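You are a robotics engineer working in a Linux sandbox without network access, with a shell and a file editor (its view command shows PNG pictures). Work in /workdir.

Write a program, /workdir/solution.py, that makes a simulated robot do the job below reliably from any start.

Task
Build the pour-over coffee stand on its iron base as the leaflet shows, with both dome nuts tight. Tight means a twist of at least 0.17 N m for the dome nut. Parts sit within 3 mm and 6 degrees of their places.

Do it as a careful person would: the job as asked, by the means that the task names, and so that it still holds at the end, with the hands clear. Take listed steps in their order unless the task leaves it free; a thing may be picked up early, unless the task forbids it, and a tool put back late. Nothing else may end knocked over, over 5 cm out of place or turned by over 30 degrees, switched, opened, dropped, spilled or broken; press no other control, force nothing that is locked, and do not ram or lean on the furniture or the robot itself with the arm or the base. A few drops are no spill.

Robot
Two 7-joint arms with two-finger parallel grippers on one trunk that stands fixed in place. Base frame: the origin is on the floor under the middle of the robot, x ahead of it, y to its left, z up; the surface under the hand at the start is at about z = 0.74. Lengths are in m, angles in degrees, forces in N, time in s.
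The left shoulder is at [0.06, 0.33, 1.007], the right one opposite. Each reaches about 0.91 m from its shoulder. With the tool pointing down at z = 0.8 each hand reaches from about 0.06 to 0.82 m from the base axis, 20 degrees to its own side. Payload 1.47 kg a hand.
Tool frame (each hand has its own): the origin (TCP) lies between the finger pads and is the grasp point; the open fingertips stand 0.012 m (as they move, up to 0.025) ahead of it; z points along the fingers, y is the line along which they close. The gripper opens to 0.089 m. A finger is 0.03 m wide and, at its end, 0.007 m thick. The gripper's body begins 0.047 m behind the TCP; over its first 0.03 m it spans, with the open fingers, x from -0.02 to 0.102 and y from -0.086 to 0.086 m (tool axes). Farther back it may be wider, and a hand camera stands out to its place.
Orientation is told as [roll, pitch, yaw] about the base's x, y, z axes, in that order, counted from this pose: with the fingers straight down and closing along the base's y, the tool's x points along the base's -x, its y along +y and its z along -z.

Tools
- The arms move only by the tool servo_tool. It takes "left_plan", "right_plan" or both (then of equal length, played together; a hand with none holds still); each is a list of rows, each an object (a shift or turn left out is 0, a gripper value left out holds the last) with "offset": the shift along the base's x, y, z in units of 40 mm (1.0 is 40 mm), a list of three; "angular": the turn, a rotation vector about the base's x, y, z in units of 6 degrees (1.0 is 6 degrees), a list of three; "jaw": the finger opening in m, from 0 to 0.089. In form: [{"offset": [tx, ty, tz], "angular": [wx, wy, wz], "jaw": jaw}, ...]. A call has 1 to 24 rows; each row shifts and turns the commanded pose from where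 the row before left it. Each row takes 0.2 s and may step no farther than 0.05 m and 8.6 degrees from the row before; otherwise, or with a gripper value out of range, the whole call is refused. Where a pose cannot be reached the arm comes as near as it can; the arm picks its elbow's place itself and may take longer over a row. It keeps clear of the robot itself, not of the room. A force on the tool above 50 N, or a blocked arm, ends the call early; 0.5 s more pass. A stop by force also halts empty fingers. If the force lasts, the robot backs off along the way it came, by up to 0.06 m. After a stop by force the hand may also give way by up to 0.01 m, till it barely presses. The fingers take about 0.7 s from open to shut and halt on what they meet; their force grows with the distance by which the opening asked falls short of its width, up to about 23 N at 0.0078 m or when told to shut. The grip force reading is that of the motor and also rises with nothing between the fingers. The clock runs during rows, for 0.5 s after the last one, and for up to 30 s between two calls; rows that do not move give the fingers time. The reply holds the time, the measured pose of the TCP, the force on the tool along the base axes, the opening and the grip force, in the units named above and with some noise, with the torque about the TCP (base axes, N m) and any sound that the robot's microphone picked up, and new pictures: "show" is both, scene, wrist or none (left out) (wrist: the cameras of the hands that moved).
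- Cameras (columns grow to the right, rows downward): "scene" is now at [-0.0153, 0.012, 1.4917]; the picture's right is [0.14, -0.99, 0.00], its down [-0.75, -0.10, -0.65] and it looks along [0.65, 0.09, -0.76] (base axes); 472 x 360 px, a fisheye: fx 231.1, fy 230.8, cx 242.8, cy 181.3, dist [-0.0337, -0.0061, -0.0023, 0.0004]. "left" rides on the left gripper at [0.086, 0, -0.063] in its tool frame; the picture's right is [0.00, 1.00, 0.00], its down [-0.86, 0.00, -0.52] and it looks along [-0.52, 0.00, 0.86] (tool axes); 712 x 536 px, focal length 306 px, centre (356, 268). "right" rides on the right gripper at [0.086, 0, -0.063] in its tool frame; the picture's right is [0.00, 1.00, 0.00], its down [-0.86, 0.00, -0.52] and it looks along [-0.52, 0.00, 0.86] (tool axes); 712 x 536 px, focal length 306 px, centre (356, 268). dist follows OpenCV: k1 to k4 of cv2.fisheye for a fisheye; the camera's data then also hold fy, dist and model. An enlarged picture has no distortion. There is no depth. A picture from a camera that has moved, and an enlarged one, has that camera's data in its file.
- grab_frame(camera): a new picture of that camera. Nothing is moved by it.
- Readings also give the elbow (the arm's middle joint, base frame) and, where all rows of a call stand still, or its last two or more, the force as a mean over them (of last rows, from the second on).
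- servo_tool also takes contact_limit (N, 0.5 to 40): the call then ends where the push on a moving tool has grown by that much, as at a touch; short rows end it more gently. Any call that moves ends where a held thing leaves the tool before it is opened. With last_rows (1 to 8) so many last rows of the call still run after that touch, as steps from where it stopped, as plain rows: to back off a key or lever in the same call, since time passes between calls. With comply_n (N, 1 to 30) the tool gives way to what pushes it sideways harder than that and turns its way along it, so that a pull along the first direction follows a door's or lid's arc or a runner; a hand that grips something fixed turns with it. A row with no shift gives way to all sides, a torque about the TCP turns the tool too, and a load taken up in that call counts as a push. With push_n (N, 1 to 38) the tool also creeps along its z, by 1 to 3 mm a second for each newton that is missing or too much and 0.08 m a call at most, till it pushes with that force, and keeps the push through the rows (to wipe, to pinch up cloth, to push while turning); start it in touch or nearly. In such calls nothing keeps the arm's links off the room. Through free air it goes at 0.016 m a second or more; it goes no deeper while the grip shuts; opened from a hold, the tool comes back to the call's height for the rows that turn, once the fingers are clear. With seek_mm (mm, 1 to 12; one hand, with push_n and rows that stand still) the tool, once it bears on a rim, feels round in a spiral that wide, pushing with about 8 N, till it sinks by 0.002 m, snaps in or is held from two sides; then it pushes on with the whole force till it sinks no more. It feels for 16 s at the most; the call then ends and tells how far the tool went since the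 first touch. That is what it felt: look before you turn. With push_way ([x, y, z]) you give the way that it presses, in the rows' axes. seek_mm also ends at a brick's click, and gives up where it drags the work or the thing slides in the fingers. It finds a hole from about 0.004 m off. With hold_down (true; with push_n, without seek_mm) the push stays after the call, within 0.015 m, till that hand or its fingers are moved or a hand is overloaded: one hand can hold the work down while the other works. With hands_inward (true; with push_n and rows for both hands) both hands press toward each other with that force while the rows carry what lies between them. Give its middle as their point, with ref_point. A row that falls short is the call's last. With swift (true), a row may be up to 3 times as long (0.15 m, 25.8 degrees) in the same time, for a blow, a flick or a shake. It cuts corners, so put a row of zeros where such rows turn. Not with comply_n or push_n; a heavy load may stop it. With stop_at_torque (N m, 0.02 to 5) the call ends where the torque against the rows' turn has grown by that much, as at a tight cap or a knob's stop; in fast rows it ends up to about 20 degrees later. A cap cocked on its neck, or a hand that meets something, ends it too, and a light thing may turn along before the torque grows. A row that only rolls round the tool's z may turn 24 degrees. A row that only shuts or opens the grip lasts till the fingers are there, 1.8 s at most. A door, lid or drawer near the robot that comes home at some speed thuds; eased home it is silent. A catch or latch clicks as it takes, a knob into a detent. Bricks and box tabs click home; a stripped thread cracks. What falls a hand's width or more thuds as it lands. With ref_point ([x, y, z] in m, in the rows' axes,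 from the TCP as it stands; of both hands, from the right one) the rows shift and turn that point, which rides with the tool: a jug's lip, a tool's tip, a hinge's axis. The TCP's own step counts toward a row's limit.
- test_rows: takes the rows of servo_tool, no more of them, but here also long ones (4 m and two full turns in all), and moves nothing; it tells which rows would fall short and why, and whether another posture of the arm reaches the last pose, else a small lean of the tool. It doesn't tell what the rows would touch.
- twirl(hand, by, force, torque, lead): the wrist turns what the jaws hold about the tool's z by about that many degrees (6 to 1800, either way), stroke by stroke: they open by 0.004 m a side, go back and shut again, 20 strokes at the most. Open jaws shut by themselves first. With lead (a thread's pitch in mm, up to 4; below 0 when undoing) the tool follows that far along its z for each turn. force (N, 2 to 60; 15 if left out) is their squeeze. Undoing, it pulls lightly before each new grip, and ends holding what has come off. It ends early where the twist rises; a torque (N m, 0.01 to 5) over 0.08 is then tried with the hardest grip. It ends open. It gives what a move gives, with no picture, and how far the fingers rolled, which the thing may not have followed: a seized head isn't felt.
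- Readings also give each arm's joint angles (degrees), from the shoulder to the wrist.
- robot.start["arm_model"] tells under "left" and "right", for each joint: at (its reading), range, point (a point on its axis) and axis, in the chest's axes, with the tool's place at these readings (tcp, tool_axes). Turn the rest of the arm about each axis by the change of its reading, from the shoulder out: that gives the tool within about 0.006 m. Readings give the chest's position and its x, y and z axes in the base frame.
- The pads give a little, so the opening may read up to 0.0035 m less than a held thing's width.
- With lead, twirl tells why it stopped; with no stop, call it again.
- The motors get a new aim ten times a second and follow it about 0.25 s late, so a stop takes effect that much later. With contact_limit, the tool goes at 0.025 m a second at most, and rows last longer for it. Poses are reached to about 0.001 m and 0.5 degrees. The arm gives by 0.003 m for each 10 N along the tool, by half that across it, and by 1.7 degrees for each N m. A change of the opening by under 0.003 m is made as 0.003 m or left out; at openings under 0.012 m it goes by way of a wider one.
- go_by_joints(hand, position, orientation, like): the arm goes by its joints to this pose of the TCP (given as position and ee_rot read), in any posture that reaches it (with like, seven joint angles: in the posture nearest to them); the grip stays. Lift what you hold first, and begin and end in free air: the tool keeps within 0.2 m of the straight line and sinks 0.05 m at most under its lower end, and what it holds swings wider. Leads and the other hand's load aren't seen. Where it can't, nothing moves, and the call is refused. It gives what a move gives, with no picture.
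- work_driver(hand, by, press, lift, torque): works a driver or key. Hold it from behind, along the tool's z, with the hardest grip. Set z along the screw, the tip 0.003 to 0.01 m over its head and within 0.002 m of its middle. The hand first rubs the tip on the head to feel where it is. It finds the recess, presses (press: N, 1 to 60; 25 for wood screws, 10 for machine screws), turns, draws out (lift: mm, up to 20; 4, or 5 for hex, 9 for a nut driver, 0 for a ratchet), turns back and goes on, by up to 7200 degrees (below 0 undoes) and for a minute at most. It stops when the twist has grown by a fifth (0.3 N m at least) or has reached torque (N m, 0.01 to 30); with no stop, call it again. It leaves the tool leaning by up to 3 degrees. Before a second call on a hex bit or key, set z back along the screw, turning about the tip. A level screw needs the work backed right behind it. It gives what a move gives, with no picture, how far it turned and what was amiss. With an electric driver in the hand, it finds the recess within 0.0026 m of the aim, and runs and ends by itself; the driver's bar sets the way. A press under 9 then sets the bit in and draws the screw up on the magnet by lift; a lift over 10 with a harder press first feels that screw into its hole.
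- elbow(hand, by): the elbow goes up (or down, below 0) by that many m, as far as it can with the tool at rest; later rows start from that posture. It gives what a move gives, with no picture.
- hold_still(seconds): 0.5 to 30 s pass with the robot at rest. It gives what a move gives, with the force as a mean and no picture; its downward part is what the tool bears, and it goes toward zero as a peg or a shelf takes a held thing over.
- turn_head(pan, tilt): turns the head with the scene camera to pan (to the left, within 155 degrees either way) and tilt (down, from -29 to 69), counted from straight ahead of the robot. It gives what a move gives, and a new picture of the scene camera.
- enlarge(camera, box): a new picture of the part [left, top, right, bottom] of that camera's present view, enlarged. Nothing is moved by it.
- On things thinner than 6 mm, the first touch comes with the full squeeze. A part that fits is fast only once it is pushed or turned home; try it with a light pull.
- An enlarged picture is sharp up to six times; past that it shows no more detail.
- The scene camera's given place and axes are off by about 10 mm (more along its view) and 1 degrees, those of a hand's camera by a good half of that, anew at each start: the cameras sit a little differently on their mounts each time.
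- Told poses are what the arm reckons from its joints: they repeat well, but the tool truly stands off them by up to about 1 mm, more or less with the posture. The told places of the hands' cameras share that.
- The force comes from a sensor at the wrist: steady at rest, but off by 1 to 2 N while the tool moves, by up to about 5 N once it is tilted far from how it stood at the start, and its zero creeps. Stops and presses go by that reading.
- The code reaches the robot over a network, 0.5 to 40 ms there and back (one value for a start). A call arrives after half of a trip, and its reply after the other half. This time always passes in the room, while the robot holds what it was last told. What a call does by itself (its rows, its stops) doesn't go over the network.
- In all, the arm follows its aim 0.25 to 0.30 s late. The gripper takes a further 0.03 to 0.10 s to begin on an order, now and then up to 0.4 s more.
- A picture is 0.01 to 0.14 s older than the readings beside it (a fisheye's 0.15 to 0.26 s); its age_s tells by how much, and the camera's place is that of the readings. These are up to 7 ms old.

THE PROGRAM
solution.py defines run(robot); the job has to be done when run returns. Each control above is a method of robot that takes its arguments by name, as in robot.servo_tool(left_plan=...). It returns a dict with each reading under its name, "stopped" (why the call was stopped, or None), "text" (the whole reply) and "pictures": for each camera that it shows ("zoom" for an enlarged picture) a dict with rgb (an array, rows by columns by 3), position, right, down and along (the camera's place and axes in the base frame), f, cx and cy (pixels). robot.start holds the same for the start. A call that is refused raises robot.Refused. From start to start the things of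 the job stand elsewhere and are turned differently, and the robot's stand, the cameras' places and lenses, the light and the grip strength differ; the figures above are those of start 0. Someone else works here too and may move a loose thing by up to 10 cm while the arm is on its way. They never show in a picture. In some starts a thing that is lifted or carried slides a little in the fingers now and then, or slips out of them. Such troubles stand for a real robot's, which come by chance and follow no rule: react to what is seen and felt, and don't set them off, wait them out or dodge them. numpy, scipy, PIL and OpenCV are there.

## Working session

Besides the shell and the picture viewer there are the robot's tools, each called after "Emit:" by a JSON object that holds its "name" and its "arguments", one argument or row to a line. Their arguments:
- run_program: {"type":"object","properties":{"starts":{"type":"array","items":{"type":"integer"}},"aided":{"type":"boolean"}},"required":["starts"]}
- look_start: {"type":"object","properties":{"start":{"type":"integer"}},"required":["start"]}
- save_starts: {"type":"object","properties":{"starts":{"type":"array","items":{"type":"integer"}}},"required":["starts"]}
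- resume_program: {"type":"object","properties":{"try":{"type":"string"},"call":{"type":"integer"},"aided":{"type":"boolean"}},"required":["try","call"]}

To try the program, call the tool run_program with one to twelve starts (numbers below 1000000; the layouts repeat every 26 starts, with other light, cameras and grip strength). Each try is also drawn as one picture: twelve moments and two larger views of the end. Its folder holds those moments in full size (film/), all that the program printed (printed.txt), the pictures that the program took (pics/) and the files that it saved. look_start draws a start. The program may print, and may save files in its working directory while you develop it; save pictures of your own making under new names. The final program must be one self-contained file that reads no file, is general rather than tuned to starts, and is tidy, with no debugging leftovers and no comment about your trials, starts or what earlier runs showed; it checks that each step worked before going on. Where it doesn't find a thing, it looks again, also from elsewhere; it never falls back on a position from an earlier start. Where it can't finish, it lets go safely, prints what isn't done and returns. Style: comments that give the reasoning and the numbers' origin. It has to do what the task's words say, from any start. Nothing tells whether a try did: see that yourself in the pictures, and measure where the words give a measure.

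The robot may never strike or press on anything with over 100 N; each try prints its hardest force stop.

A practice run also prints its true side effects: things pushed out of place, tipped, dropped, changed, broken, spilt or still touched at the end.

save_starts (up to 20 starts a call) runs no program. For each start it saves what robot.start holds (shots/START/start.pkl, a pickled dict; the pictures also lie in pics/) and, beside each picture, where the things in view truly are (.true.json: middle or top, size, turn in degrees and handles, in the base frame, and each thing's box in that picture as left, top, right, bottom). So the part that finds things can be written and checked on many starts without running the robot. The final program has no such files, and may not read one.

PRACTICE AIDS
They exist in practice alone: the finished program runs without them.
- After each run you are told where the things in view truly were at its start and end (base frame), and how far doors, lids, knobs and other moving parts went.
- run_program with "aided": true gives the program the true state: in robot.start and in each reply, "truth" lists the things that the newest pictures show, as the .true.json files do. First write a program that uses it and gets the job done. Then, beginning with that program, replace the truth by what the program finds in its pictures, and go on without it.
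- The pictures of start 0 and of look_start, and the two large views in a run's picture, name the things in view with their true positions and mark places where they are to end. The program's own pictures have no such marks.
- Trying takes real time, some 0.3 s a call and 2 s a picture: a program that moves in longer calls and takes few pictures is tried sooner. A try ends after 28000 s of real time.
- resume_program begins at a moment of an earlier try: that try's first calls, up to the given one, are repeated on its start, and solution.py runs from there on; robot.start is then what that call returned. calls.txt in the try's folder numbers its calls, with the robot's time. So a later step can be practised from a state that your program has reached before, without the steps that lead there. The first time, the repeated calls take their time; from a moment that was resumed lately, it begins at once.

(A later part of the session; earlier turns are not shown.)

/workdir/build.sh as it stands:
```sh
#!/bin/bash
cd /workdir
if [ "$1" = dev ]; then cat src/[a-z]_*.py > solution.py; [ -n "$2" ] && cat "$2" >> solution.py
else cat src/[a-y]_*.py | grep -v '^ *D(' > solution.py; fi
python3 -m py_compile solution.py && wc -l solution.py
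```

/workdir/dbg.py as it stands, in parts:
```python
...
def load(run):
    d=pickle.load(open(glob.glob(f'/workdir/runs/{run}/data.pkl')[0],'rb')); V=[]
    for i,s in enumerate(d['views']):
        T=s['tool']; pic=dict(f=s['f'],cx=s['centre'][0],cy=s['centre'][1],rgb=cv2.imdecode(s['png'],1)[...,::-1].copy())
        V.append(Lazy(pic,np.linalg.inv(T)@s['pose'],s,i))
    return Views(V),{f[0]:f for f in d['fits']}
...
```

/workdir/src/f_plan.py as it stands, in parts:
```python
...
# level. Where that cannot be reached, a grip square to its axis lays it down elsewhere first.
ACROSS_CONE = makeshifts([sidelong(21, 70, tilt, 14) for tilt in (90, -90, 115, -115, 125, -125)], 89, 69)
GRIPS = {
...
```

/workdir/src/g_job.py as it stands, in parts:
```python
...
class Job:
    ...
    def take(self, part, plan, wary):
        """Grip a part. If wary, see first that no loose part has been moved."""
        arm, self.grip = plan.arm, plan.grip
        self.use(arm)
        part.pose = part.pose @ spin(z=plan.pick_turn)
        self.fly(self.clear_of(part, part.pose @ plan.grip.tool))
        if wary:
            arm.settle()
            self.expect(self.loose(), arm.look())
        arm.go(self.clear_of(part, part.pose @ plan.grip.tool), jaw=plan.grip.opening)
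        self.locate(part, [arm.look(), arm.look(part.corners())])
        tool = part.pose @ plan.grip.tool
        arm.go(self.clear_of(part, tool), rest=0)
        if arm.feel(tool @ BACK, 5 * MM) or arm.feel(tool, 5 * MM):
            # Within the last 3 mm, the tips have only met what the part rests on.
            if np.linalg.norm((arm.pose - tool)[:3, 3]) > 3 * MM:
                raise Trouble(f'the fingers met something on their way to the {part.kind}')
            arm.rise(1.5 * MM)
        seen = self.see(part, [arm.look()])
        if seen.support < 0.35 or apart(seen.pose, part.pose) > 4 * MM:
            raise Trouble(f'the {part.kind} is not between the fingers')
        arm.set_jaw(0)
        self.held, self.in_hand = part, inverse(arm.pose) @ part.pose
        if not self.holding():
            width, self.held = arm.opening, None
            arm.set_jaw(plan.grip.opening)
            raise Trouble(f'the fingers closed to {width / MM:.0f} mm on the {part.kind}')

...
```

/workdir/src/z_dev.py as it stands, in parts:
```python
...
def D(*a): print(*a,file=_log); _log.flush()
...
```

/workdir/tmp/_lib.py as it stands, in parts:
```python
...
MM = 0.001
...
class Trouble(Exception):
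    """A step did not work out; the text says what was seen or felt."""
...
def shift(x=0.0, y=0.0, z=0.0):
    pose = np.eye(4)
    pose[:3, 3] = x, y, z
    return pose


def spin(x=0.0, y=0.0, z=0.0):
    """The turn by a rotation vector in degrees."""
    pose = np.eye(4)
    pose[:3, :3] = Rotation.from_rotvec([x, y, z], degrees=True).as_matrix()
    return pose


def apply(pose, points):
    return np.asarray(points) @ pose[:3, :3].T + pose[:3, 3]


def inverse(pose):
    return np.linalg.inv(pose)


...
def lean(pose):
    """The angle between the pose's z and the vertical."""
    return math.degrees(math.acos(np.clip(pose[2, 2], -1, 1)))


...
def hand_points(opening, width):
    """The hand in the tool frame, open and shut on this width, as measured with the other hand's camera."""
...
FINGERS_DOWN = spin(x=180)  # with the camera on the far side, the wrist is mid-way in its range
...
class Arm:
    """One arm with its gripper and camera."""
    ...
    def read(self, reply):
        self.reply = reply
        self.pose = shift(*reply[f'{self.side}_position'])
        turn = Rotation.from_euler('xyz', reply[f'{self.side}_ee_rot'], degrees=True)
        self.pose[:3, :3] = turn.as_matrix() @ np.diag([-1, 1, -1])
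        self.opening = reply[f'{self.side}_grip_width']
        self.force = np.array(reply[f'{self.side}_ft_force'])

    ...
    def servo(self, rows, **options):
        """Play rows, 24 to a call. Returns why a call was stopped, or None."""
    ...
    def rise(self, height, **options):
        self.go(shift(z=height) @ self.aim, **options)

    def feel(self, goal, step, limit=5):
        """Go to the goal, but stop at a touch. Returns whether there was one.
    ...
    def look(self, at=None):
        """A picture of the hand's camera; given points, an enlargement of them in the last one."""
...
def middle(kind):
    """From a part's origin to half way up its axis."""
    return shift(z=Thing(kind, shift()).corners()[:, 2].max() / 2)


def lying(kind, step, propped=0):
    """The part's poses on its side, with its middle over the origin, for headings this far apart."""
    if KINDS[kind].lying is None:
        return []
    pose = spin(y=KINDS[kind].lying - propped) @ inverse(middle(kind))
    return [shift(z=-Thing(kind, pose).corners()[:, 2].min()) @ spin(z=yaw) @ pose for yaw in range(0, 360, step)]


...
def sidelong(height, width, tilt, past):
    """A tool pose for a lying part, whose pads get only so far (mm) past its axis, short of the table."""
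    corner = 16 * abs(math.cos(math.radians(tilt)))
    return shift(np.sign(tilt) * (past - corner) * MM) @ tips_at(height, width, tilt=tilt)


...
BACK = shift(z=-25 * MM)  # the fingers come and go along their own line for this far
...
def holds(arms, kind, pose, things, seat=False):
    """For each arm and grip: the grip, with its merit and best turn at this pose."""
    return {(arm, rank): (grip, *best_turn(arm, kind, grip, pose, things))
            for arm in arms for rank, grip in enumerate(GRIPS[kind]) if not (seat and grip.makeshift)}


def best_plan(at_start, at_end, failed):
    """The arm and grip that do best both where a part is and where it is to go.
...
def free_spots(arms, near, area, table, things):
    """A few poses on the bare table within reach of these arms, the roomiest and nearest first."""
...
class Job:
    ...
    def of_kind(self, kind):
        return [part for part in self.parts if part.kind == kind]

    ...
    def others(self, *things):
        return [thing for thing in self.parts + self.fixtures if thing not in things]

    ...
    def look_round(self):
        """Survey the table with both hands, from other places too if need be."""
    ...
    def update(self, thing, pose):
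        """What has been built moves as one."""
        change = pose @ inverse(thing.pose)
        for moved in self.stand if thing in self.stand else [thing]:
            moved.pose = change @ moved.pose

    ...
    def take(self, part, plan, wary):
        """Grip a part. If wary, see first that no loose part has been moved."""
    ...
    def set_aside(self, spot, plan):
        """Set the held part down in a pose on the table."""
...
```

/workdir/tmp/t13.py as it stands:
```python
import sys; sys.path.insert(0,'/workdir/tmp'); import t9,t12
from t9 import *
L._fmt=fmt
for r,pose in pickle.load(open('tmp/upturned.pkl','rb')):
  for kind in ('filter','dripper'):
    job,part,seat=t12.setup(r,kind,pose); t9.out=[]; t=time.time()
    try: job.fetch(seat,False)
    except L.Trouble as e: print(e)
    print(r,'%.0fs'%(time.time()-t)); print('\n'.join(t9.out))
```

```bash
cd /workdir && cat > tmp/t14.py <<'E'
import sys; sys.path.insert(0,'/workdir')
from dbg import *
globals().update({k:v for k,v in vars(L).items() if not k.startswith('__')})
for kind in ('filter','dripper'):
  up=middle(kind)@spin(x=180)@inverse(middle(kind)); side=lying(kind,360)[0]
  for tilt in (90,115,120,125,130,135,-115,-120,-125,-130,-135):
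   for h,past in ((21,14),(21,10),(24,10)):
    g=sidelong(h,70,tilt,past); P=hand_points(.089,.069)
    best=min(((lean(side@spin(z=y)@g@FINGERS_DOWN),y) for y in range(0,360,15)))
    T=side@spin(z=best[1])@g
    print(kind,tilt,h,past,'up: lean %.0f low %.1f | side: lean %.0f low %.1f'%(lean(up@g@FINGERS_DOWN),apply(up@g,P)[:,2].min()*1e3,best[0],apply(T,P)[:,2].min()*1e3),np.round(g[:3,3]*1e3))
E
python3 tmp/t14.py | grep filter
```

```text
filter 90 21 14 up: lean 90 low -76.2 | side: lean 20 low 8.6 [-4.  0. 21.]
filter 90 21 10 up: lean 90 low -76.2 | side: lean 20 low 12.3 [-8.  0. 21.]
filter 90 24 10 up: lean 90 low -79.2 | side: lean 20 low 13.4 [-8.  0. 24.]
filter 115 21 14 up: lean 65 low -26.7 | side: lean 45 low 9.2 [-9.  0. 13.]
filter 115 21 10 up: lean 65 low -26.7 | side: lean 45 low 12.9 [-13.   0.  13.]
filter 115 24 10 up: lean 65 low -29.7 | side: lean 45 low 14.0 [-13.   0.  16.]
filter 120 21 14 up: lean 60 low -16.5 | side: lean 50 low 9.4 [-10.   0.  12.]
filter 120 21 10 up: lean 60 low -16.5 | side: lean 50 low 13.2 [-14.   0.  12.]
filter 120 24 10 up: lean 60 low -19.5 | side: lean 50 low 14.2 [-14.   0.  15.]
filter 125 21 14 up: lean 55 low -5.8 | side: lean 56 low 9.7 [-10.   0.  10.]
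filter 125 21 10 up: lean 55 low -5.8 | side: lean 56 low 13.5 [-14.   0.  10.]
filter 125 24 10 up: lean 55 low -8.8 | side: lean 56 low 14.5 [-14.   0.  13.]
filter 130 21 14 up: lean 50 low 5.2 | side: lean 60 low 10.0 [-10.   0.   9.]
filter 130 21 10 up: lean 50 low 5.2 | side: lean 60 low 13.8 [-14.   0.   9.]
filter 130 24 10 up: lean 50 low 2.2 | side: lean 60 low 14.8 [-14.   0.  12.]
filter 135 21 14 up: lean 45 low 16.6 | side: lean 66 low 10.4 [-10.   0.   8.]
filter 135 21 10 up: lean 45 low 16.6 | side: lean 66 low 14.1 [-14.   0.   8.]
filter 135 24 10 up: lean 45 low 13.6 | side: lean 66 low 15.2 [-14.   0.  11.]
filter -115 21 14 up: lean 65 low 29.2 | side: lean 45 low -7.6 [ 9.  0. 13.]
filter -115 21 10 up: lean 65 low 29.2 | side: lean 45 low -3.9 [13.  0. 13.]
filter -115 24 10 up: lean 65 low 26.2 | side: lean 45 low -2.8 [13.  0. 16.]
filter -120 21 14 up: lean 60 low 29.8 | side: lean 50 low -17.8 [10.  0. 12.]
filter -120 21 10 up: lean 60 low 29.8 | side: lean 50 low -14.0 [14.  0. 12.]
filter -120 24 10 up: lean 60 low 26.8 | side: lean 50 low -13.0 [14.  0. 15.]
filter -125 21 14 up: lean 55 low 30.5 | side: lean 56 low -27.6 [10.  0. 10.]
filter -125 21 10 up: lean 55 low 30.5 | side: lean 56 low -23.9 [14.  0. 10.]
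filter -125 24 10 up: lean 55 low 27.5 | side: lean 56 low -22.8 [14.  0. 13.]
filter -130 21 14 up: lean 50 low 31.4 | side: lean 60 low -37.2 [10.  0.  9.]
filter -130 21 10 up: lean 50 low 31.4 | side: lean 60 low -33.5 [14.  0.  9.]
filter -130 24 10 up: lean 50 low 28.4 | side: lean 60 low -32.4 [14.  0. 12.]
filter -135 21 14 up: lean 45 low 32.3 | side: lean 66 low -46.4 [10.  0.  8.]
filter -135 21 10 up: lean 45 low 32.3 | side: lean 66 low -42.7 [14.  0.  8.]
filter -135 24 10 up: lean 45 low 29.3 | side: lean 66 low -41.6 [14.  0. 11.]
```

```bash
cd /workdir && sed -i 's/(90, -90, 115, -115, 125, -125)\], 89, 69)/(90, -90, 115, -115, 132)], 89, 69)/' src/f_plan.py && python3 tmp/t13.py; grep -n "closed to 0" runs/021_*/log.txt | head
```

```text
2 24s
PLAN filter right -9.3 grip 6 45 0 (700.9 -219.5 804.5) yaw -1.1 lean 179.9 relay (399.7 -106.0 760.2) yaw 0.0 lean 69.5
PLAN filter right 12.3 grip 0 105 180 (399.7 -106.0 760.2) yaw 0.0 lean 69.5 
2 25s
PLAN dripper right 7.9 grip 6 270 0 (700.9 -219.5 804.5) yaw -1.1 lean 179.9 relay (438.3 -146.0 769.5) yaw 0.0 lean 76.0
PLAN dripper right 8.3 grip 0 90 180 (438.3 -146.0 769.5) yaw 0.0 lean 76.0 
10 25s
PLAN filter right 4.6 grip 6 60 0 (547.4 -198.3 804.2) yaw -1.0 lean 179.8 relay (479.7 -146.0 760.2) yaw 0.0 lean 69.5
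PLAN filter right 10.8 grip 0 105 165 (479.7 -146.0 760.2) yaw 0.0 lean 69.5 
10 25s
PLAN dripper right 7.7 grip 6 75 0 (547.4 -198.3 804.2) yaw -1.0 lean 179.8 relay (418.3 -146.0 769.5) yaw 0.0 lean 76.0
PLAN dripper right 8.5 grip 0 90 165 (418.3 -146.0 769.5) yaw 0.0 lean 76.0 
12 24s
PLAN filter right -5.3 grip 6 15 0 (796.1 -202.2 805.2) yaw -1.0 lean 179.9 relay (530.0 143.7 760.2) yaw 90.0 lean 69.5
PLAN filter left 12.1 grip 1 75 195 (530.0 143.7 760.2) yaw 90.0 lean 69.5 
12 26s
PLAN dripper right -7.6 grip 6 45 0 (796.1 -202.2 805.2) yaw -1.0 lean 179.9 relay (430.0 42.3 769.5) yaw 90.0 lean 76.0
PLAN dripper left 9.0 grip 1 90 195 (430.0 42.3 769.5) yaw 90.0 lean 76.0 
6 23s
PLAN filter right 4.8 grip 6 270 0 (649.7 -349.8 804.6) yaw -1.4 lean 179.7 relay (490.0 113.7 760.2) yaw 90.0 lean 69.5
PLAN filter left 10.7 grip 1 90 180 (490.0 113.7 760.2) yaw 90.0 lean 69.5 
6 25s
PLAN dripper right 8.3 grip 6 270 0 (649.7 -349.8 804.6) yaw -1.4 lean 179.7 relay (458.3 144.0 769.5) yaw 0.0 lean 76.0
PLAN dripper left 7.3 grip 0 75 105 (458.3 144.0 769.5) yaw 0.0 lean 76.0 
runs/021_start26/log.txt:967:TROUBLE the fingers closed to 0 mm on the filter
runs/021_start33/log.txt:1187:TROUBLE the fingers closed to 0 mm on the filter
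```

```bash
cd /workdir && sed -n 945,967p runs/021_start26/log.txt | cut -c1-230; echo; sed -n 1165,1187p runs/021_start33/log.txt | cut -c1-230; grep -n "TROUBLE\|^PLAN" runs/021_start36/log.txt | head -20 | cut -c1-200; grep -n "TROUBLE\|^PLAN" runs/021_start29/log.txt | cut -c1-200
```

```text
  fit#502 <genexpr>/try_pose ? v[1, 6, 0, 3, 2] sup 0.15 n 913 moved [-0.1 -0.1  0.1] (490.0 261.1 755.1) yaw 90.2 lean 69.4
  fit#503 <genexpr>/try_pose ? v[136, 141, 138, 137] sup 0.35 n 736 moved [-3.9  0.7  0.4] (503.2 334.2 748.0) yaw 98.4 lean 49.4
  fit#504 <genexpr>/try_pose ? v[1, 6, 3, 0, 2] sup 0.28 n 1012 moved [-0.2  0.1  0.2] (503.0 334.2 748.2) yaw 98.4 lean 48.9
  fit#505 <genexpr>/try_pose ? v[136, 141, 138, 140, 137] sup 0.39 n 834 moved [-1.5  2.4 -1.9] (586.5 264.0 744.0) yaw 91.8 lean 62.1
  fit#506 <genexpr>/try_pose ? v[1, 6, 3, 5, 0] sup 0.30 n 892 moved [-0.2 -0.3 -0.2] (586.3 263.7 743.8) yaw 91.8 lean 61.2
  fit#507 <genexpr>/try_pose ? v[134, 133, 139, 130, 135] sup 0.45 n 892 moved [  0.7  -0.4 -11. ] (790.5 -217.8 742.2) yaw 112.4 lean 55.5
  fit#508 <genexpr>/try_pose ? v[12, 11, 4, 8, 13] sup 0.09 n 532 moved [ 0.1  0.2 -0. ] (790.6 -217.6 742.2) yaw 112.4 lean 55.5
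  fit#509 <genexpr>/try_pose ? v[134, 133, 139, 130, 131] sup 0.94 n 883 moved [ 0. -0. -0.] (788.7 -215.1 758.7) yaw 96.0 lean 69.3
  fit#510 <genexpr>/try_pose ? v[12, 11, 4, 8, 13] sup 0.10 n 527 moved [ 0.1 -0.5  0.1] (788.8 -215.6 758.8) yaw 95.9 lean 69.1
FOUND filter (788.7 -215.1 758.7) yaw 96.0 lean 69.3 0.83 was (738.3 -155.4 740.4) yaw 110.0 lean 0.0
TRUE [([0.791, -0.185, 0.771], [0.709, 0.834])]
PLAN filter right -11.0 grip 2 345 345 (788.7 -215.1 758.7) yaw 96.0 lean 69.3 relay (399.7 -148.0 760.0) yaw 0.0 lean 69.5
523 t891 L swing<fly  [319.6, 620.1, 1050.1] F [-0.3, -0.1, 0.1] T [0.04, -0.04, -0.01] jaw 88.8/0 q [-46, -17, -1, 121, 0, 76, -2]  
524 t893 R swing<fly  [783.5, -204.7, 1020.2] F [0.0, 0.6, -0.2] T [-0.04, -0.07, -0.05] jaw 88.8/0 q [-4, 47, 19, 46, 3, 71, -78]  
525 t896 R _sv<take  [783.3, -205.2, 868.3] F [0.0, 0.3, -0.2] T [-0.03, -0.05, -0.04] jaw 88.8/0 q [-6, 50, 19, 67, 4, 48, -82]  
  fit#511 locate/see ? v[142, 143] sup 0.78 n 794 moved [-0.2  0.1  2.3] (788.5 -215.0 760.0) yaw 56.4 lean 69.3
528 t897 R _sv<take  [783.6, -205.3, 870.9] F [-0.2, 0.4, 0.1] T [-0.05, -0.07, -0.06] jaw 88.8/0 q [-6, 50, 19, 67, 4, 49, -82]  
529 t900 R _sv<feel {'contact_limit': 5} [783.1, -205.0, 794.6] F [-0.1, 0.4, -0.1] T [-0.05, -0.06, -0.05] jaw 88.8/0 q [-6, 56, 19, 69, 4, 41, -84]  
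530 t902 R _sv<feel {'contact_limit': 5} [788.8, -196.6, 771.1] F [0.0, 0.4, -0.1] T [-0.04, -0.05, -0.04] jaw 88.8/0 q [-5, 60, 19, 66, 3, 40, -84]  
  fit#512 take/see ? v[144] sup 0.84 n 305 moved [ 0.4 -0.8 -1.1] (788.9 -214.8 758.9) yaw 56.3 lean 69.3
532 t904 R _sv<set_jaw  [788.5, -196.7, 771.7] F [-0.1, 0.2, 0.1] T [-0.03, -0.05, -0.04] jaw 0.0/20 q [-5, 60, 19, 66, 3, 40, -84]  
533 t906 R _sv<set_jaw  [788.6, -196.6, 770.8] F [-0.1, 0.3, 0.0] T [-0.04, -0.06, -0.05] jaw 88.8/0 q [-5, 60, 19, 66, 3, 40, -84]  
TROUBLE the fingers closed to 0 mm on the filter

  fit#641 <genexpr>/try_pose ? v[11, 12, 10, 13, 9] sup 0.04 n 866 moved [-0.2  0.3  0. ] (717.4 -101.6 767.9) yaw 13.0 lean 64.1
  fit#642 <genexpr>/try_pose ? v[156, 157, 155, 158, 162] sup 0.63 n 831 moved [  1.9   2.6 -12. ] (720.2 -108.4 759.0) yaw 1.2 lean 69.1
  fit#643 <genexpr>/try_pose ? v[12, 11, 10, 13, 9] sup 0.02 n 827 moved [-0.1 -0.1 -0.1] (720.1 -108.5 758.9) yaw 1.2 lean 69.2
  fit#644 <genexpr>/try_pose ? v[164, 161, 160, 159, 154] sup 0.35 n 586 moved [ 1.2  1.4 -1.8] (597.5 90.3 745.7) yaw 4.0 lean 49.2
  fit#645 <genexpr>/try_pose ? v[6, 2, 3, 1, 0] sup 0.19 n 1090 moved [-0.3  0.2 -0.1] (597.2 90.5 745.6) yaw 3.9 lean 49.1
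  fit#646 <genexpr>/try_pose ? v[156, 162, 155, 160, 158] sup 0.30 n 774 moved [ 0.9 -0.5 -5. ] (691.9 1.4 757.9) yaw -100.5 lean 59.3
  fit#647 <genexpr>/try_pose ? v[11, 4, 9, 2, 10] sup 0.16 n 1302 moved [ 0.4  0.1 -0.5] (692.2 1.6 757.4) yaw -100.6 lean 59.6
  fit#648 <genexpr>/try_pose ? v[156, 157, 162, 158, 155] sup 0.82 n 822 moved [ 0.  0. -0.] (720.6 -107.9 758.0) yaw -6.4 lean 69.4
  fit#649 <genexpr>/try_pose ? v[11, 12, 13, 4, 9] sup 0.03 n 907 moved [-0.1  0.2 -0.1] (720.4 -107.6 757.9) yaw -6.5 lean 69.5
FOUND filter (720.6 -107.9 758.0) yaw -6.4 lean 69.4 0.75 was (750.9 -196.3 740.6) yaw 59.6 lean 0.0
TRUE [([0.75, -0.108, 0.771], [0.703, 0.84])]
PLAN filter right -0.6 grip 2 15 345 (720.6 -107.9 758.0) yaw -6.4 lean 69.4 relay (430.0 1.7 759.7) yaw 90.0 lean 69.5
618 t1077 L swing<fly  [319.7, 620.3, 1050.2] F [-0.2, 0.2, 0.8] T [-0.02, -0.02, -0.01] jaw 88.8/0 q [-46, -17, -1, 121, 0, 76, -3]  
619 t1080 R swing<fly  [730.1, -116.5, 1020.1] F [-0.5, -0.2, 0.4] T [0.0, -0.04, 0.0] jaw 88.8/0 q [10, 28, 7, 78, 4, 49, 13]  
620 t1083 R _sv<take  [729.6, -115.0, 869.3] F [-0.5, 0.0, -0.2] T [0.0, -0.07, -0.02] jaw 88.8/0 q [10, 36, 7, 90, 5, 29, 11]  
  fit#650 locate/see ? v[165, 166] sup 0.76 n 806 moved [ 0.9 -0.6  1.8] (720.4 -107.4 758.6) yaw 32.0 lean 69.4
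623 t1084 R _sv<take  [729.6, -115.1, 870.5] F [-0.7, -0.1, -0.1] T [0.01, -0.1, -0.02] jaw 88.8/0 q [10, 36, 7, 90, 5, 29, 11]  
624 t1088 R _sv<feel {'contact_limit': 5} [730.2, -114.7, 792.5] F [-0.6, -0.5, 0.0] T [0.05, -0.08, 0.01] jaw 88.8/0 q [10, 44, 7, 91, 5, 20, 10]  
625 t1089 R _sv<feel {'contact_limit': 5} [739.0, -108.7, 769.0] F [-0.1, -0.1, -0.3] T [0.02, -0.04, 0.0] jaw 88.8/0 q [11, 49, 7, 87, 4, 20, 10]  
  fit#651 take/see ? v[167] sup 0.98 n 224 moved [-0.   0.2  0.5] (720.4 -107.2 759.1) yaw 32.3 lean 69.4
627 t1091 R _sv<set_jaw  [739.1, -109.1, 769.1] F [-0.4, 0.1, -0.1] T [-0.02, -0.06, -0.02] jaw 0.0/22 q [11, 49, 7, 88, 4, 19, 10]  
628 t1093 R _sv<set_jaw  [738.9, -108.9, 769.5] F [-0.2, -0.4, 0.1] T [0.04, -0.02, 0.02] jaw 88.8/0 q [11, 48, 7, 88, 4, 19, 10]  
TROUBLE the fingers closed to 0 mm on the filter
35:PLAN post left 10.4 grip 0 270 270 (757.5 128.0 747.7) yaw -1.1 lean 0.0 
58:TROUBLE dropped on purpose
198:PLAN post right 12.1 grip 0 0 270 (755.5 68.1 747.5) yaw -0.6 lean 0.0 
211:TROUBLE dropped on purpose
352:PLAN post right 5.5 grip 22 0 0 (710.4 20.4 748.9) yaw 18.9 lean 77.9 relay (410.0 6.0 747.1) yaw 90.0 lean 90.0
376:PLAN post left 11.6 grip 8 180 0 (409.9 7.2 747.5) yaw 90.0 lean 90.0 relay (430.0 212.0 739.5) yaw 0.0 lean 0.0
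401:PLAN post right 12.8 grip 0 90 270 (429.8 211.9 739.1) yaw 0.0 lean 0.0 
441:PLAN post left -3.9 grip 25 270 180 (709.2 38.7 764.3) yaw 65.7 lean 90.3 relay (536.0 212.0 747.5) yaw 180.0 lean 90.0
457:TROUBLE the fingers met something on their way to the post
494:PLAN post left -4.5 grip 25 0 180 (708.7 38.9 763.6) yaw 66.3 lean 90.3 relay (536.0 212.0 747.5) yaw 180.0 lean 90.0
502:TROUBLE the fingers met something on their way to the post
539:PLAN post left -7.1 grip 16 270 0 (708.2 39.3 763.9) yaw 66.5 lean 90.3 relay (430.0 252.0 739.5) yaw 0.0 lean 0.0
547:TROUBLE the fingers met something on their way to the post
584:PLAN post right -7.5 grip 16 0 90 (708.3 39.2 764.1) yaw -114.1 lean 90.3 relay (430.0 -108.0 739.5) yaw 0.0 lean 0.0
591:TROUBLE the fingers met something on their way to the post
628:PLAN post left -3.8 grip 25 90 180 (708.8 39.2 764.1) yaw -114.5 lean 90.3 relay (430.0 318.0 747.1) yaw -90.0 lean 90.0
652:PLAN post left 11.1 grip 1 180 0 (429.5 317.9 747.1) yaw -90.0 lean 90.0 relay (430.0 252.0 739.1) yaw 0.0 lean 0.0
657:TROUBLE the post is not where it was
694:PLAN post left 11.1 grip 8 0 0 (437.4 317.9 747.6) yaw 34.1 lean 90.0 relay (430.0 252.0 739.5) yaw 0.0 lean 0.0
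715:PLAN post right 12.7 grip 0 90 270 (429.0 252.4 739.1) yaw 0.0 lean 0.0 
35:PLAN post left 5.2 grip 0 0 270 (776.9 70.1 747.9) yaw 1.6 lean 0.0 
58:TROUBLE dropped on purpose
201:PLAN post left 12.8 grip 0 0 270 (775.8 130.3 747.4) yaw -1.1 lean 0.0 
239:PLAN post left 7.4 grip 20 0 0 (737.6 31.7 747.2) yaw 6.2 lean 63.8 relay (410.0 338.0 747.7) yaw -90.0 lean 90.0
268:PLAN post right 11.6 grip 1 180 90 (410.3 337.4 747.7) yaw -90.0 lean 90.0 relay (410.0 -28.0 739.7) yaw 0.0 lean 0.0
298:PLAN post right 12.7 grip 0 0 270 (410.4 -27.9 739.1) yaw 0.0 lean 0.0 
344:PLAN beaker left 12.7 grip 0 345 210 (578.3 194.7 740.1) yaw -0.5 lean 0.0 
365:TROUBLE dropped on purpose
494:PLAN beaker left 9.3 grip 4 180 345 (608.1 151.1 768.0) yaw 13.7 lean 89.5 relay (410.0 272.0 739.1) yaw 0.0 lean 0.0
515:PLAN beaker right 12.7 grip 0 60 330 (409.5 271.4 739.7) yaw 0.0 lean 0.0 
546:PLAN bridge left 11.4 grip 1 180 180 (514.7 -1.9 753.4) yaw 123.1 lean 0.0 
566:TROUBLE dropped on purpose
725:PLAN bridge right 7.0 grip 17 180 180 (592.5 -14.7 748.7) yaw -99.7 lean 16.3 relay (550.0 172.0 739.1) yaw 0.0 lean 0.0
735:TROUBLE a part slipped out of the right hand
770:PLAN bridge left 4.8 grip 17 0 0 (593.3 -15.5 748.0) yaw 80.8 lean 16.3 relay (550.0 172.0 739.7) yaw 0.0 lean 0.0
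780:TROUBLE a part slipped out of the left hand
815:PLAN bridge right 2.1 grip 13 0 0 (598.9 -20.3 748.6) yaw 80.0 lean 16.3 relay (410.0 92.0 739.1) yaw 0.0 lean 0.0
825:TROUBLE a part slipped out of the right hand
860:PLAN bridge right 6.9 grip 23 0 0 (601.7 -23.0 749.1) yaw 78.6 lean 16.3 relay (410.0 92.0 739.7) yaw 0.0 lean 0.0
882:PLAN bridge left 4.5 grip 6 0 180 (411.1 92.5 739.1) yaw 0.0 lean 0.0 
888:TROUBLE the bridge is not where it was
1052:PLAN bridge right 3.5 grip 8 0 0 (422.2 83.3 739.2) yaw 22.9 lean 0.0 
1082:PLAN nut right 10.3 grip 0 45 285 (455.6 178.1 741.0) yaw 1.2 lean 0.0 
1117:PLAN nut left 9.1 grip 0 285 255 (691.6 149.4 741.0) yaw -0.0 lean 0.0 
1152:PLAN dripper right 12.6 grip 0 30 345 (450.4 -159.6 740.9) yaw -0.9 lean 0.0 
1207:PLAN filter right 12.3 grip 0 90 0 (687.5 -184.5 739.5) yaw -0.0 lean 0.0 
1219:TROUBLE a part slipped out of the right hand
1340:PLAN filter left 12.6 grip 0 105 300 (679.7 -188.0 758.9) yaw 171.6 lean 69.5 
1353:TROUBLE dropped on purpose
1704:TROUBLE the filter is nowhere to be seen
```

```bash
cd /workdir && grep -h "^PLAN \(filter\|dripper\).* grip [2-6] " runs/02*/log.txt | cut -c1-150; for r in 26 33; do grep -A200 "closed to 0" runs/021_start$r/log.txt | grep "^PLAN\|^FOUND\|^TRUE\|TROUBLE\|SITS" | cut -c1-160; done;  sed -n 725,736p runs/021_start29/log.txt | cut -c1-250; sed -n 1207,1220p runs/021_start29/log.txt | cut -c1-250
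```

```text
PLAN dripper right 11.5 grip 3 210 180 (527.4 -163.3 767.7) yaw -131.3 lean 76.1 relay (461.7 -148.0 768.2) yaw 180.0 lean 76.0
PLAN filter right -11.0 grip 2 345 345 (788.7 -215.1 758.7) yaw 96.0 lean 69.3 relay (399.7 -148.0 760.0) yaw 0.0 lean 69.5
PLAN filter right -0.6 grip 2 15 345 (720.6 -107.9 758.0) yaw -6.4 lean 69.4 relay (430.0 1.7 759.7) yaw 90.0 lean 69.5
PLAN dripper left 11.2 grip 2 345 0 (531.9 -15.8 767.3) yaw 38.3 lean 77.0 relay (410.0 162.7 768.3) yaw -90.0 lean 76.0
TROUBLE the fingers closed to 0 mm on the filter
FOUND filter (733.0 -234.4 758.2) yaw -172.7 lean 69.2 0.75 was (788.5 -215.0 761.0) yaw 56.4 lean 69.3
TRUE [([0.705, -0.246, 0.771], [0.701, 0.841])]
PLAN filter right 11.1 grip 1 75 60 (733.0 -234.4 758.2) yaw -172.7 lean 69.2 
  SITS filter 0.95 586 (0.8 -0.3 1.0) yaw 0.3 lean 0.1
TROUBLE the fingers closed to 0 mm on the filter
FOUND filter (659.7 -149.9 758.4) yaw -153.3 lean 69.3 0.88 was (720.4 -107.4 759.9) yaw 32.0 lean 69.4
TRUE [([0.632, -0.161, 0.771], [0.7, 0.842])]
PLAN filter left 12.6 grip 0 105 0 (659.7 -149.9 758.4) yaw -153.3 lean 69.3 
  SITS filter 0.92 607 (0.1 1.3 1.1) yaw -0.1 lean 0.2
PLAN bridge right 7.0 grip 17 180 180 (592.5 -14.7 748.7) yaw -99.7 lean 16.3 relay (550.0 172.0 739.1) yaw 0.0 lean 0.0
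366 t641 R swing<fly  [571.6, -18.8, 1019.9] F [-0.2, -0.2, -0.4] T [0.02, -0.04, 0.01] jaw 88.9/0 q [17, 2, 14, 121, -28, 19, 23]  
367 t644 R _sv<take  [571.5, -18.3, 811.8] F [0.0, -0.2, -0.2] T [0.02, 0.0, 0.02] jaw 79.9/0 q [30, 27, -4, 114, -104, 4, 98]  
  fit#417 locate/see bridge v[97, 98] sup 0.98 n 462 moved [-0.3 -0.5 -0.8] (592.2 -14.2 747.9) yaw 80.3 lean 16.3
370 t645 R _sv<take  [570.5, -17.4, 810.6] F [0.1, -0.4, -0.4] T [0.04, 0.0, 0.04] jaw 79.9/0 q [30, 27, -4, 114, -105, 4, 99]  
371 t646 R _sv<feel {'contact_limit': 5} [571.1, -17.8, 791.8] F [-0.2, -0.6, -0.3] T [0.07, -0.02, 0.05] jaw 79.9/0 q [29, 30, -2, 112, -112, 5, 106]  
372 t648 R _sv<feel {'contact_limit': 5} [586.3, -12.9, 771.8] F [-0.3, -0.4, -0.6] T [0.04, -0.06, 0.03] jaw 79.9/0 q [27, 35, 0, 108, -114, 6, 107]  
  fit#418 take/see bridge v[99] sup 0.98 n 169 moved [ 0.3 -0.2 -0.5] (592.5 -14.4 747.4) yaw 80.4 lean 16.3
374 t650 R _sv<set_jaw  [585.4, -12.9, 772.0] F [-2.2, -0.6, 0.1] T [-0.04, -0.06, -0.02] jaw 69.1/28 q [27, 35, 0, 108, -114, 6, 107]  
375 t652 R _sv<travel  [585.8, -13.2, 803.8] F [0.0, -0.6, -0.6] T [0.07, -0.04, 0.05] jaw 0.0/22 q [30, 30, -4, 111, -102, 4, 96] STOP stopped in row 5 (right hand): the held thing left the tool; the commanded pose is now the measured one 
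TROUBLE a part slipped out of the right hand
376 t653 R _sv<free_hand  [570.1, -18.5, 822.7] F [-0.2, -0.4, -0.5] T [0.05, -0.04, 0.03] jaw 0.0/23 q [30, 25, -4, 116, -99, 4, 93]  
PLAN filter right 12.3 grip 0 90 0 (687.5 -184.5 739.5) yaw -0.0 lean 0.0 
700 t1133 R swing<fly  [628.9, -184.5, 1020.7] F [0.1, 0.5, -0.1] T [-0.09, 0.03, -0.05] jaw 88.9/0 q [11, 6, 5, 107, -9, 46, -68]  
701 t1134 R _sv<settle  [629.0, -184.4, 1020.6] F [-0.1, 0.5, 0.0] T [-0.08, 0.02, -0.04] jaw 88.9/0 q [11, 6, 5, 107, -9, 46, -68]  
  fit#620 expect/see filter v[190] sup 0.71 n 268 moved [-0.3  0.4 -0.5] (688.2 -185.1 739.0) yaw 88.9 lean 0.0
703 t1136 R _sv<take  [628.6, -184.4, 849.6] F [-0.5, 0.2, -0.3] T [-0.04, -0.06, -0.02] jaw 23.8/0 q [12, 19, 2, 119, -16, 21, -60]  
  fit#621 locate/see filter v[191, 192] sup 0.88 n 638 moved [-0.6  0.9  0.2] (687.9 -184.6 739.7) yaw 89.7 lean 0.0
706 t1137 R _sv<take  [629.4, -184.1, 849.6] F [-0.5, 0.2, -0.2] T [-0.05, -0.06, -0.03] jaw 23.8/0 q [12, 20, 2, 118, -17, 21, -60]  
707 t1138 R _sv<feel {'contact_limit': 5} [628.5, -184.2, 842.6] F [-0.4, -0.2, 0.2] T [0.01, -0.03, -0.01] jaw 23.8/0 q [12, 20, 2, 119, -17, 20, -59]  
708 t1140 R _sv<feel {'contact_limit': 5} [638.4, -184.3, 818.7] F [-0.3, 0.3, 0.2] T [-0.06, -0.01, -0.03] jaw 23.8/0 q [13, 25, 1, 117, -18, 18, -58]  
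  fit#622 take/see filter v[193] sup 0.98 n 223 moved [ 0.3 -0.2 -0.5] (688.2 -184.8 739.1) yaw 89.6 lean 0.0
710 t1141 R _sv<set_jaw  [638.4, -184.3, 818.8] F [0.0, 0.3, 0.4] T [-0.05, -0.01, -0.02] jaw 4.0/26 q [13, 25, 1, 117, -18, 17, -58]  
711 t1143 R _sv<travel  [638.4, -184.7, 851.1] F [-0.5, 0.1, 0.1] T [-0.03, -0.03, -0.02] jaw 0.0/23 q [11, 21, 2, 116, -16, 22, -60] STOP stopped in row 6 (right hand): the held thing left the tool; the commanded pose is now the measured one 
TROUBLE a part slipped out of the right hand
712 t1144 R _sv<free_hand  [629.4, -184.5, 874.4] F [-0.1, -0.2, 0.3] T [0.01, 0.02, -0.01] jaw 0.0/22 q [11, 17, 3, 118, -15, 24, -61]  
```

```bash
cd /workdir && cat > tmp/exp7.py <<'E'

def dev(robot):
    job=Job(robot); job.look_round(); part=job.of_kind('filter')[0]; things=job.others(part)
    spot=free_spots(job.arms,part.pose,job.area,job.arm.table,things)[0]
    at=holds(job.arms,'filter',part.pose,things)
    plan,pose=max(((best_plan(at,holds(job.arms,'filter',spot@s,things),Counter()),spot@s) for s in lying('filter',90)),key=lambda p:p[0].merit)
    t=job.arm.table; job.take(part,plan,False); job.set_aside(shift(z=job.arm.table-t)@pose,plan)
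    sj=Arm.set_jaw
    def slow(self,o):
        if o: return sj(self,o)
        for w in np.arange(0.077,0.055,-0.003):
            sj(self,float(w)); v=self.look()
            if self.opening>w+0.0012: break
        self.servo([{'offset':[0,0,0]}]*10); self.look()
    Arm.set_jaw=slow
    at={k:v for k,v in holds([job.arm],'filter',part.pose,job.others(part)).items() if k[1]==2}
    plan=best_plan(at,at,Counter()); D('PLAN',plan.merit)
    job.take(part,plan,False); job.arm.rise(0.01,step=0.005); job.arm.look(); job.arm.servo([{'offset':[0,0,0]}]*20); job.arm.look()
    sj(job.arm,0); job.arm.look();  job.arm.servo([{'offset':[0,0,0]}]*20); job.arm.look()
E
./build.sh dev tmp/exp7.py
```

```text
1632 solution.py
```

Emit:
{"name": "run_program", "arguments": {
  "starts": [0,1],
  "aided": true
}}

```text
start 0: the program ran to its end; ended at 74 s after 50 calls; force stops 0; side effects: none; picture: runs/022_start0/film.png
truly, at the start (base frame, m): iron stand base middle [0.67, 0.043, 0.759], turned -90.0 degrees; walnut post middle [0.772, 0.073, 0.814], turned -86.0 degrees; walnut post middle [0.776, 0.013, 0.814], turned -86.0 degrees; glass beaker middle [0.444, 0.188, 0.786], turned -141.0 degrees; brass bridge middle [0.554, 0.095, 0.758], turned -89.0 degrees; teal dripper middle [0.614, -0.131, 0.773], turned 18.0 degrees; mesh filter middle [0.739, -0.156, 0.772], turned -85.0 degrees; dome nut middle [0.717, 0.225, 0.75], turned 173.0 degrees; dome nut middle [0.694, 0.175, 0.75], turned -122.0 degrees; crank grip middle [0.565, -0.288, 0.758], turned -90.0 degrees; bridge rest middle [0.554, 0.095, 0.747], turned -89.0 degrees; crank nut middle [0.645, -0.278, 0.749], turned -90.0 degrees; red tape gun middle [0.569, 0.454, 0.769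], turned 10.0 degrees; mill crank middle [0.565, -0.391, 0.751], turned -90.0 degrees; crank spacer middle [0.645, -0.335, 0.744], turned -90.0 degrees; spoked bearing ring middle [0.725, -0.298, 0.75], turned -90.0 degrees
truly, at the end (base frame, m): iron stand base middle [0.67, 0.043, 0.759], turned -90.0 degrees; walnut post middle [0.772, 0.073, 0.814], turned -86.0 degrees; walnut post middle [0.776, 0.013, 0.814], turned -86.0 degrees; glass beaker middle [0.444, 0.188, 0.786], turned -141.0 degrees; brass bridge middle [0.554, 0.095, 0.758], turned -89.0 degrees; teal dripper middle [0.614, -0.131, 0.773], turned 18.0 degrees; mesh filter middle [0.778, -0.232, 0.772], turned -85.0 degrees; dome nut middle [0.717, 0.225, 0.75], turned 173.0 degrees; dome nut middle [0.694, 0.175, 0.75], turned -122.0 degrees; spoked bearing ring middle [0.725, -0.298, 0.75], turned -90.0 degrees; crank nut middle [0.645, -0.278, 0.749], turned -90.0 degrees; crank grip middle [0.565, -0.288, 0.758], turned -90.0 degrees; copper hopper middle [0.735, -0.39, 0.767], turned -90.0 degrees; grind setting ring middle [0.645, -0.4, 0.75], turned -90.0 degrees; mill crank middle [0.565, -0.391, 0.751], turned -90.0 degrees; post holder middle [0.774, 0.043, 0.756], turned -86.0 degrees
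truly, parts that move: brown carton back bottom flap turns from 90 (shut) to 0 (open) degrees: 0 at the start, 0 to 0 on the way, 0 at the end; brown carton right bottom flap turns from 90 (shut) to 0 (open) degrees: -0 at the start, -0 to -0 on the way, -0 at the end; brown carton back wall turns from 90 (shut) to 0 (open) degrees: 178 at the start, 178 to 178 on the way, 178 at the end; brown carton right wall turns from 90 (shut) to 0 (open) degrees: 2 at the start, 2 to 2 on the way, 2 at the end; brown carton front bottom flap turns from 90 (shut) to 0 (open) degrees: 0 at the start, 0 to 0 on the way, 0 at the end; brown carton left bottom flap turns from 90 (shut) to 0 (open) degrees: 0 at the start, 0 to 0 on the way, 0 at the end
CRASH ^^^^^^^^^^^^^^^^^^^^^^^^^^^^^^^^^^^^^^^^^^^^^^
  File "solution.py", line 1201, in locate
    raise Trouble(f'the {thing.kind} is not where it was')
<run_path>.Trouble: the filter is not where it was

start 1: the program ran to its end; ended at 126 s after 94 calls; force stops 0; side effects: none; picture: runs/022_start1/film.png
truly, at the start (base frame, m): iron stand base middle [0.655, 0.019, 0.759], turned -92.0 degrees; walnut post middle [0.763, 0.113, 0.814], turned -83.0 degrees; walnut post middle [0.771, 0.053, 0.814], turned -83.0 degrees; glass beaker middle [0.381, 0.058, 0.786], turned 95.0 degrees; brass bridge middle [0.5, 0.012, 0.758], turned -94.0 degrees; teal dripper middle [0.518, -0.166, 0.773], turned 23.0 degrees; mesh filter middle [0.699, -0.179, 0.772], turned -160.0 degrees; dome nut middle [0.613, 0.211, 0.75], turned 82.0 degrees; dome nut middle [0.494, 0.133, 0.75], turned -4.0 degrees; crank grip middle [0.565, -0.288, 0.758], turned -90.0 degrees; bridge rest middle [0.5, 0.012, 0.747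], turned -94.0 degrees; crank nut middle [0.645, -0.278, 0.749], turned -90.0 degrees; mill crank middle [0.565, -0.391, 0.751], turned -90.0 degrees; crank spacer middle [0.645, -0.335, 0.744], turned -90.0 degrees; grind setting ring middle [0.645, -0.4, 0.75], turned -90.0 degrees; spoked bearing ring middle [0.725, -0.298, 0.75], turned -90.0 degrees
truly, at the end (base frame, m): iron stand base middle [0.655, 0.019, 0.759], turned -92.0 degrees; walnut post middle [0.763, 0.113, 0.814], turned -83.0 degrees; walnut post middle [0.771, 0.053, 0.814], turned -83.0 degrees; glass beaker middle [0.381, 0.058, 0.786], turned 95.0 degrees; brass bridge middle [0.5, 0.012, 0.758], turned -94.0 degrees; teal dripper middle [0.518, -0.166, 0.773], turned 23.0 degrees; mesh filter middle [0.438, 0.233, 0.771], turned -175.0 degrees; dome nut middle [0.613, 0.211, 0.75], turned 82.0 degrees; dome nut middle [0.494, 0.133, 0.75], turned -4.0 degrees; bridge rest middle [0.5, 0.012, 0.747], turned -94.0 degrees; red tape gun middle [0.569, 0.454, 0.769], turned 10.0 degrees; brown carton back bottom flap middle [0.436, 0.67, 0.751], turned to 0.0 degrees (shut 90.0, open 0.0); brown carton right bottom flap middle [0.44, 0.64, 0.744], turned to -0.0 degrees (shut 90.0, open 0.0); brown carton back wall middle [0.525, 0.67, 0.751], turned to 178.0 degrees (shut 90.0, open 0.0); brown carton right wall middle [0.525, 0.64, 0.744], turned to 2.0 degrees (shut 90.0, open 0.0); brown carton front bottom flap middle [0.436, 0.81, 0.742], turned to 0.0 degrees (shut 90.0, open 0.0)
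truly, parts that move: brown carton back bottom flap turns from 90 (shut) to 0 (open) degrees: 0 at the start, 0 to 0 on the way, 0 at the end; brown carton right bottom flap turns from 90 (shut) to 0 (open) degrees: -0 at the start, -0 to -0 on the way, -0 at the end; brown carton back wall turns from 90 (shut) to 0 (open) degrees: 178 at the start, 178 to 178 on the way, 178 at the end; brown carton right wall turns from 90 (shut) to 0 (open) degrees: 2 at the start, 2 to 2 on the way, 2 at the end; brown carton front bottom flap turns from 90 (shut) to 0 (open) degrees: 0 at the start, 0 to 0 on the way, 0 at the end; brown carton left bottom flap turns from 90 (shut) to 0 (open) degrees: 0 at the start, 0 to 0 on the way, 0 at the end
CRASH ^^^^^^^^^^^^^
  File "solution.py", line 1285, in take
    raise Trouble(f'the fingers closed to {width / MM:.0f} mm on the {part.kind}')
<run_path>.Trouble: the fingers closed to 56 mm on the filter
```

```bash
cd /workdir && sed -n '/^PLAN/,$p' runs/022_start1/log.txt | cut -c1-170 | head -32; python3 -c "
import pickle; print(len(pickle.load(open('runs/022_start1/data.pkl','rb'))['views']))"; python3 dbg.py 022_start1 0.45 4 v20 v21 v22 v23 v24 v25 v26 v27
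```

```text
PLAN -1.2009999999999998
67 t105 R fly<take  [434.3, 185.6, 1020.0] F [0.3, 0.3, 0.1] T [-0.06, 0.02, 0.02] jaw 18.1/0 q [27, 9, 24, 113, 57, 23, -7]  
68 t109 R swing<fly  [449.0, 254.3, 1019.9] F [0.2, 0.4, 0.8] T [-0.06, 0.07, -0.03] jaw 18.1/0 q [77, 48, -39, 47, 18, 79, 143]  
69 t111 R take<dev  [449.1, 254.3, 861.8] F [0.3, 0.3, 0.2] T [-0.04, 0.07, -0.02] jaw 88.8/0 q [71, 65, -33, 38, 19, 82, 144]  
  fit#6 locate/see ? v[18, 19] sup 0.53 n 822 moved [-0.6  0.1 -1. ] (444.4 260.9 757.4) yaw -96.7 lean 69.5
72 t112 R take<dev  [443.3, 251.9, 860.9] F [0.7, -0.2, 0.3] T [0.03, 0.1, -0.01] jaw 88.8/0 q [69, 66, -32, 35, 20, 85, 150]  
73 t113 R feel<take {'contact_limit': 5} [442.9, 250.9, 854.2] F [0.3, 0.2, 0.4] T [-0.02, 0.06, -0.02] jaw 88.8/0 q [66, 71, -32, 25, 21, 90, 151]  ['right hand out of r
74 t114 R feel<take {'contact_limit': 5} [441.5, 248.5, 849.9] F [0.2, 0.2, 0.2] T [-0.02, 0.05, -0.01] jaw 88.8/0 q [65, 74, -32, 20, 21, 93, 152]  ['right hand out of r
  fit#7 take/see ? v[20] sup 0.88 n 333 moved [ 1.5 -1.   1.7] (444.0 260.9 759.1) yaw -98.4 lean 69.5
76 t115 R set_jaw<slow  [441.5, 248.5, 849.9] F [0.1, 0.0, 0.3] T [0.0, 0.03, -0.01] jaw 76.7/0 q [65, 73, -32, 22, 21, 92, 151]  
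78 t116 R set_jaw<slow  [441.5, 248.5, 849.9] F [0.1, 0.0, 0.3] T [0.01, 0.03, -0.01] jaw 74.0/0 q [65, 73, -32, 22, 21, 92, 151]  
80 t117 R set_jaw<slow  [441.5, 248.5, 849.9] F [0.2, 0.2, 0.2] T [-0.02, 0.03, -0.01] jaw 70.7/0 q [65, 73, -32, 22, 21, 92, 151]  
82 t118 R set_jaw<slow  [441.5, 248.5, 849.9] F [0.1, 0.1, 0.3] T [0.0, 0.03, -0.01] jaw 68.0/0 q [65, 73, -32, 22, 21, 92, 151]  
84 t119 R set_jaw<slow  [441.5, 248.5, 849.9] F [0.2, 0.1, 0.3] T [0.0, 0.04, -0.02] jaw 64.8/0 q [65, 73, -32, 22, 21, 92, 151]  
86 t120 R set_jaw<slow  [441.5, 248.5, 849.9] F [0.1, 0.2, 0.3] T [-0.02, 0.03, -0.01] jaw 62.1/0 q [65, 73, -32, 22, 21, 92, 151]  
88 t121 R set_jaw<slow  [441.5, 248.5, 849.9] F [0.1, 0.1, 0.3] T [-0.01, 0.03, -0.01] jaw 58.9/0 q [65, 73, -32, 22, 21, 92, 151]  
90 t122 R set_jaw<slow  [441.5, 248.5, 849.9] F [0.2, 0.1, 0.3] T [0.0, 0.04, -0.01] jaw 55.9/0 q [65, 73, -32, 22, 21, 92, 151]  
92 t124 R slow<take  [441.5, 248.5, 849.9] F [0.1, 0.2, 0.3] T [-0.02, 0.02, -0.01] jaw 55.9/0 q [65, 73, -32, 22, 21, 92, 151]  
94 t126 R set_jaw<slow  [441.5, 248.5, 849.9] F [0.2, 0.2, 0.4] T [-0.02, 0.04, -0.02] jaw 88.8/0 q [65, 73, -32, 22, 21, 92, 151]  
Traceback (most recent call last):
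  File "solution.py", line 1611, in run
    try: (globals().get('dev') or _run)(_spy[0])
         ~~~~~~~~~~~~~~~~~~~~~~~~~~~~~~^^^^^^^^^
  File "solution.py", line 1631, in dev
    job.take(part,plan,False); job.arm.rise(0.01,step=0.005); job.arm.look(); job.arm.servo([{'offset':[0,0,0]}]*20); job.arm.look()
    ~~~~~~~~^^^^^^^^^^^^^^^^^
  File "solution.py", line 1285, in take
    raise Trouble(f'the fingers closed to {width / MM:.0f} mm on the {part.kind}')
<run_path>.Trouble: the fingers closed to 56 mm on the filter

real 164 cpu 27 MB 327
30
```

View /workdir/tmp/a.png

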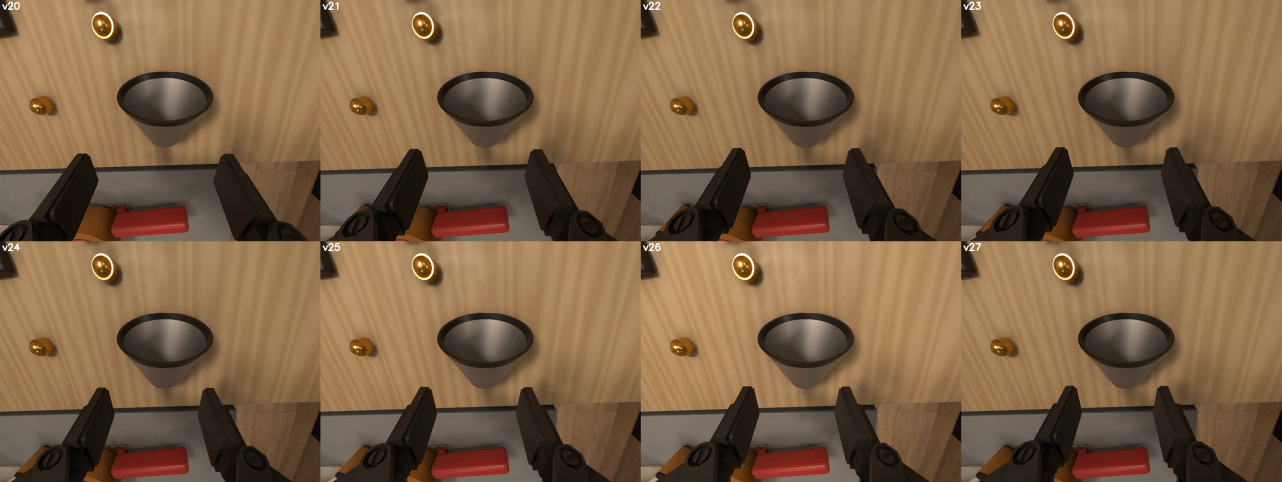

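```bash
cd /workdir && python3 - <<'E'
def sub(f,a,b):
    s=open(f).read(); assert s.count(a)==1,(f,a,s.count(a)); open(f,'w').write(s.replace(a,b))
sub('src/g_job.py',"""        if arm.feel(tool @ BACK, 5 * MM) or arm.feel(tool, 5 * MM):
            # Within the last 3 mm, the tips have only met what the part rests on.
            if np.linalg.norm((arm.pose - tool)[:3, 3]) > 3 * MM:
                raise Trouble(f'the fingers met something on their way to the {part.kind}')
            arm.rise(1.5 * MM)
""","""        touched = arm.feel(tool @ BACK, 5 * MM) or arm.feel(tool, 5 * MM)
        # Within the last 3 mm, the tips have only met what the part rests on.
        if np.linalg.norm((arm.pose - tool)[:3, 3]) > (3 if touched else 5) * MM:
            raise Trouble(f'the fingers did not get all the way to the {part.kind}')
        if touched:
            arm.rise(1.5 * MM)
""")
sub('tmp/exp7.py',"holds([job.arm],","holds(job.arms,")
E
./build.sh dev tmp/exp7.py
```

```text
1633 solution.py
```

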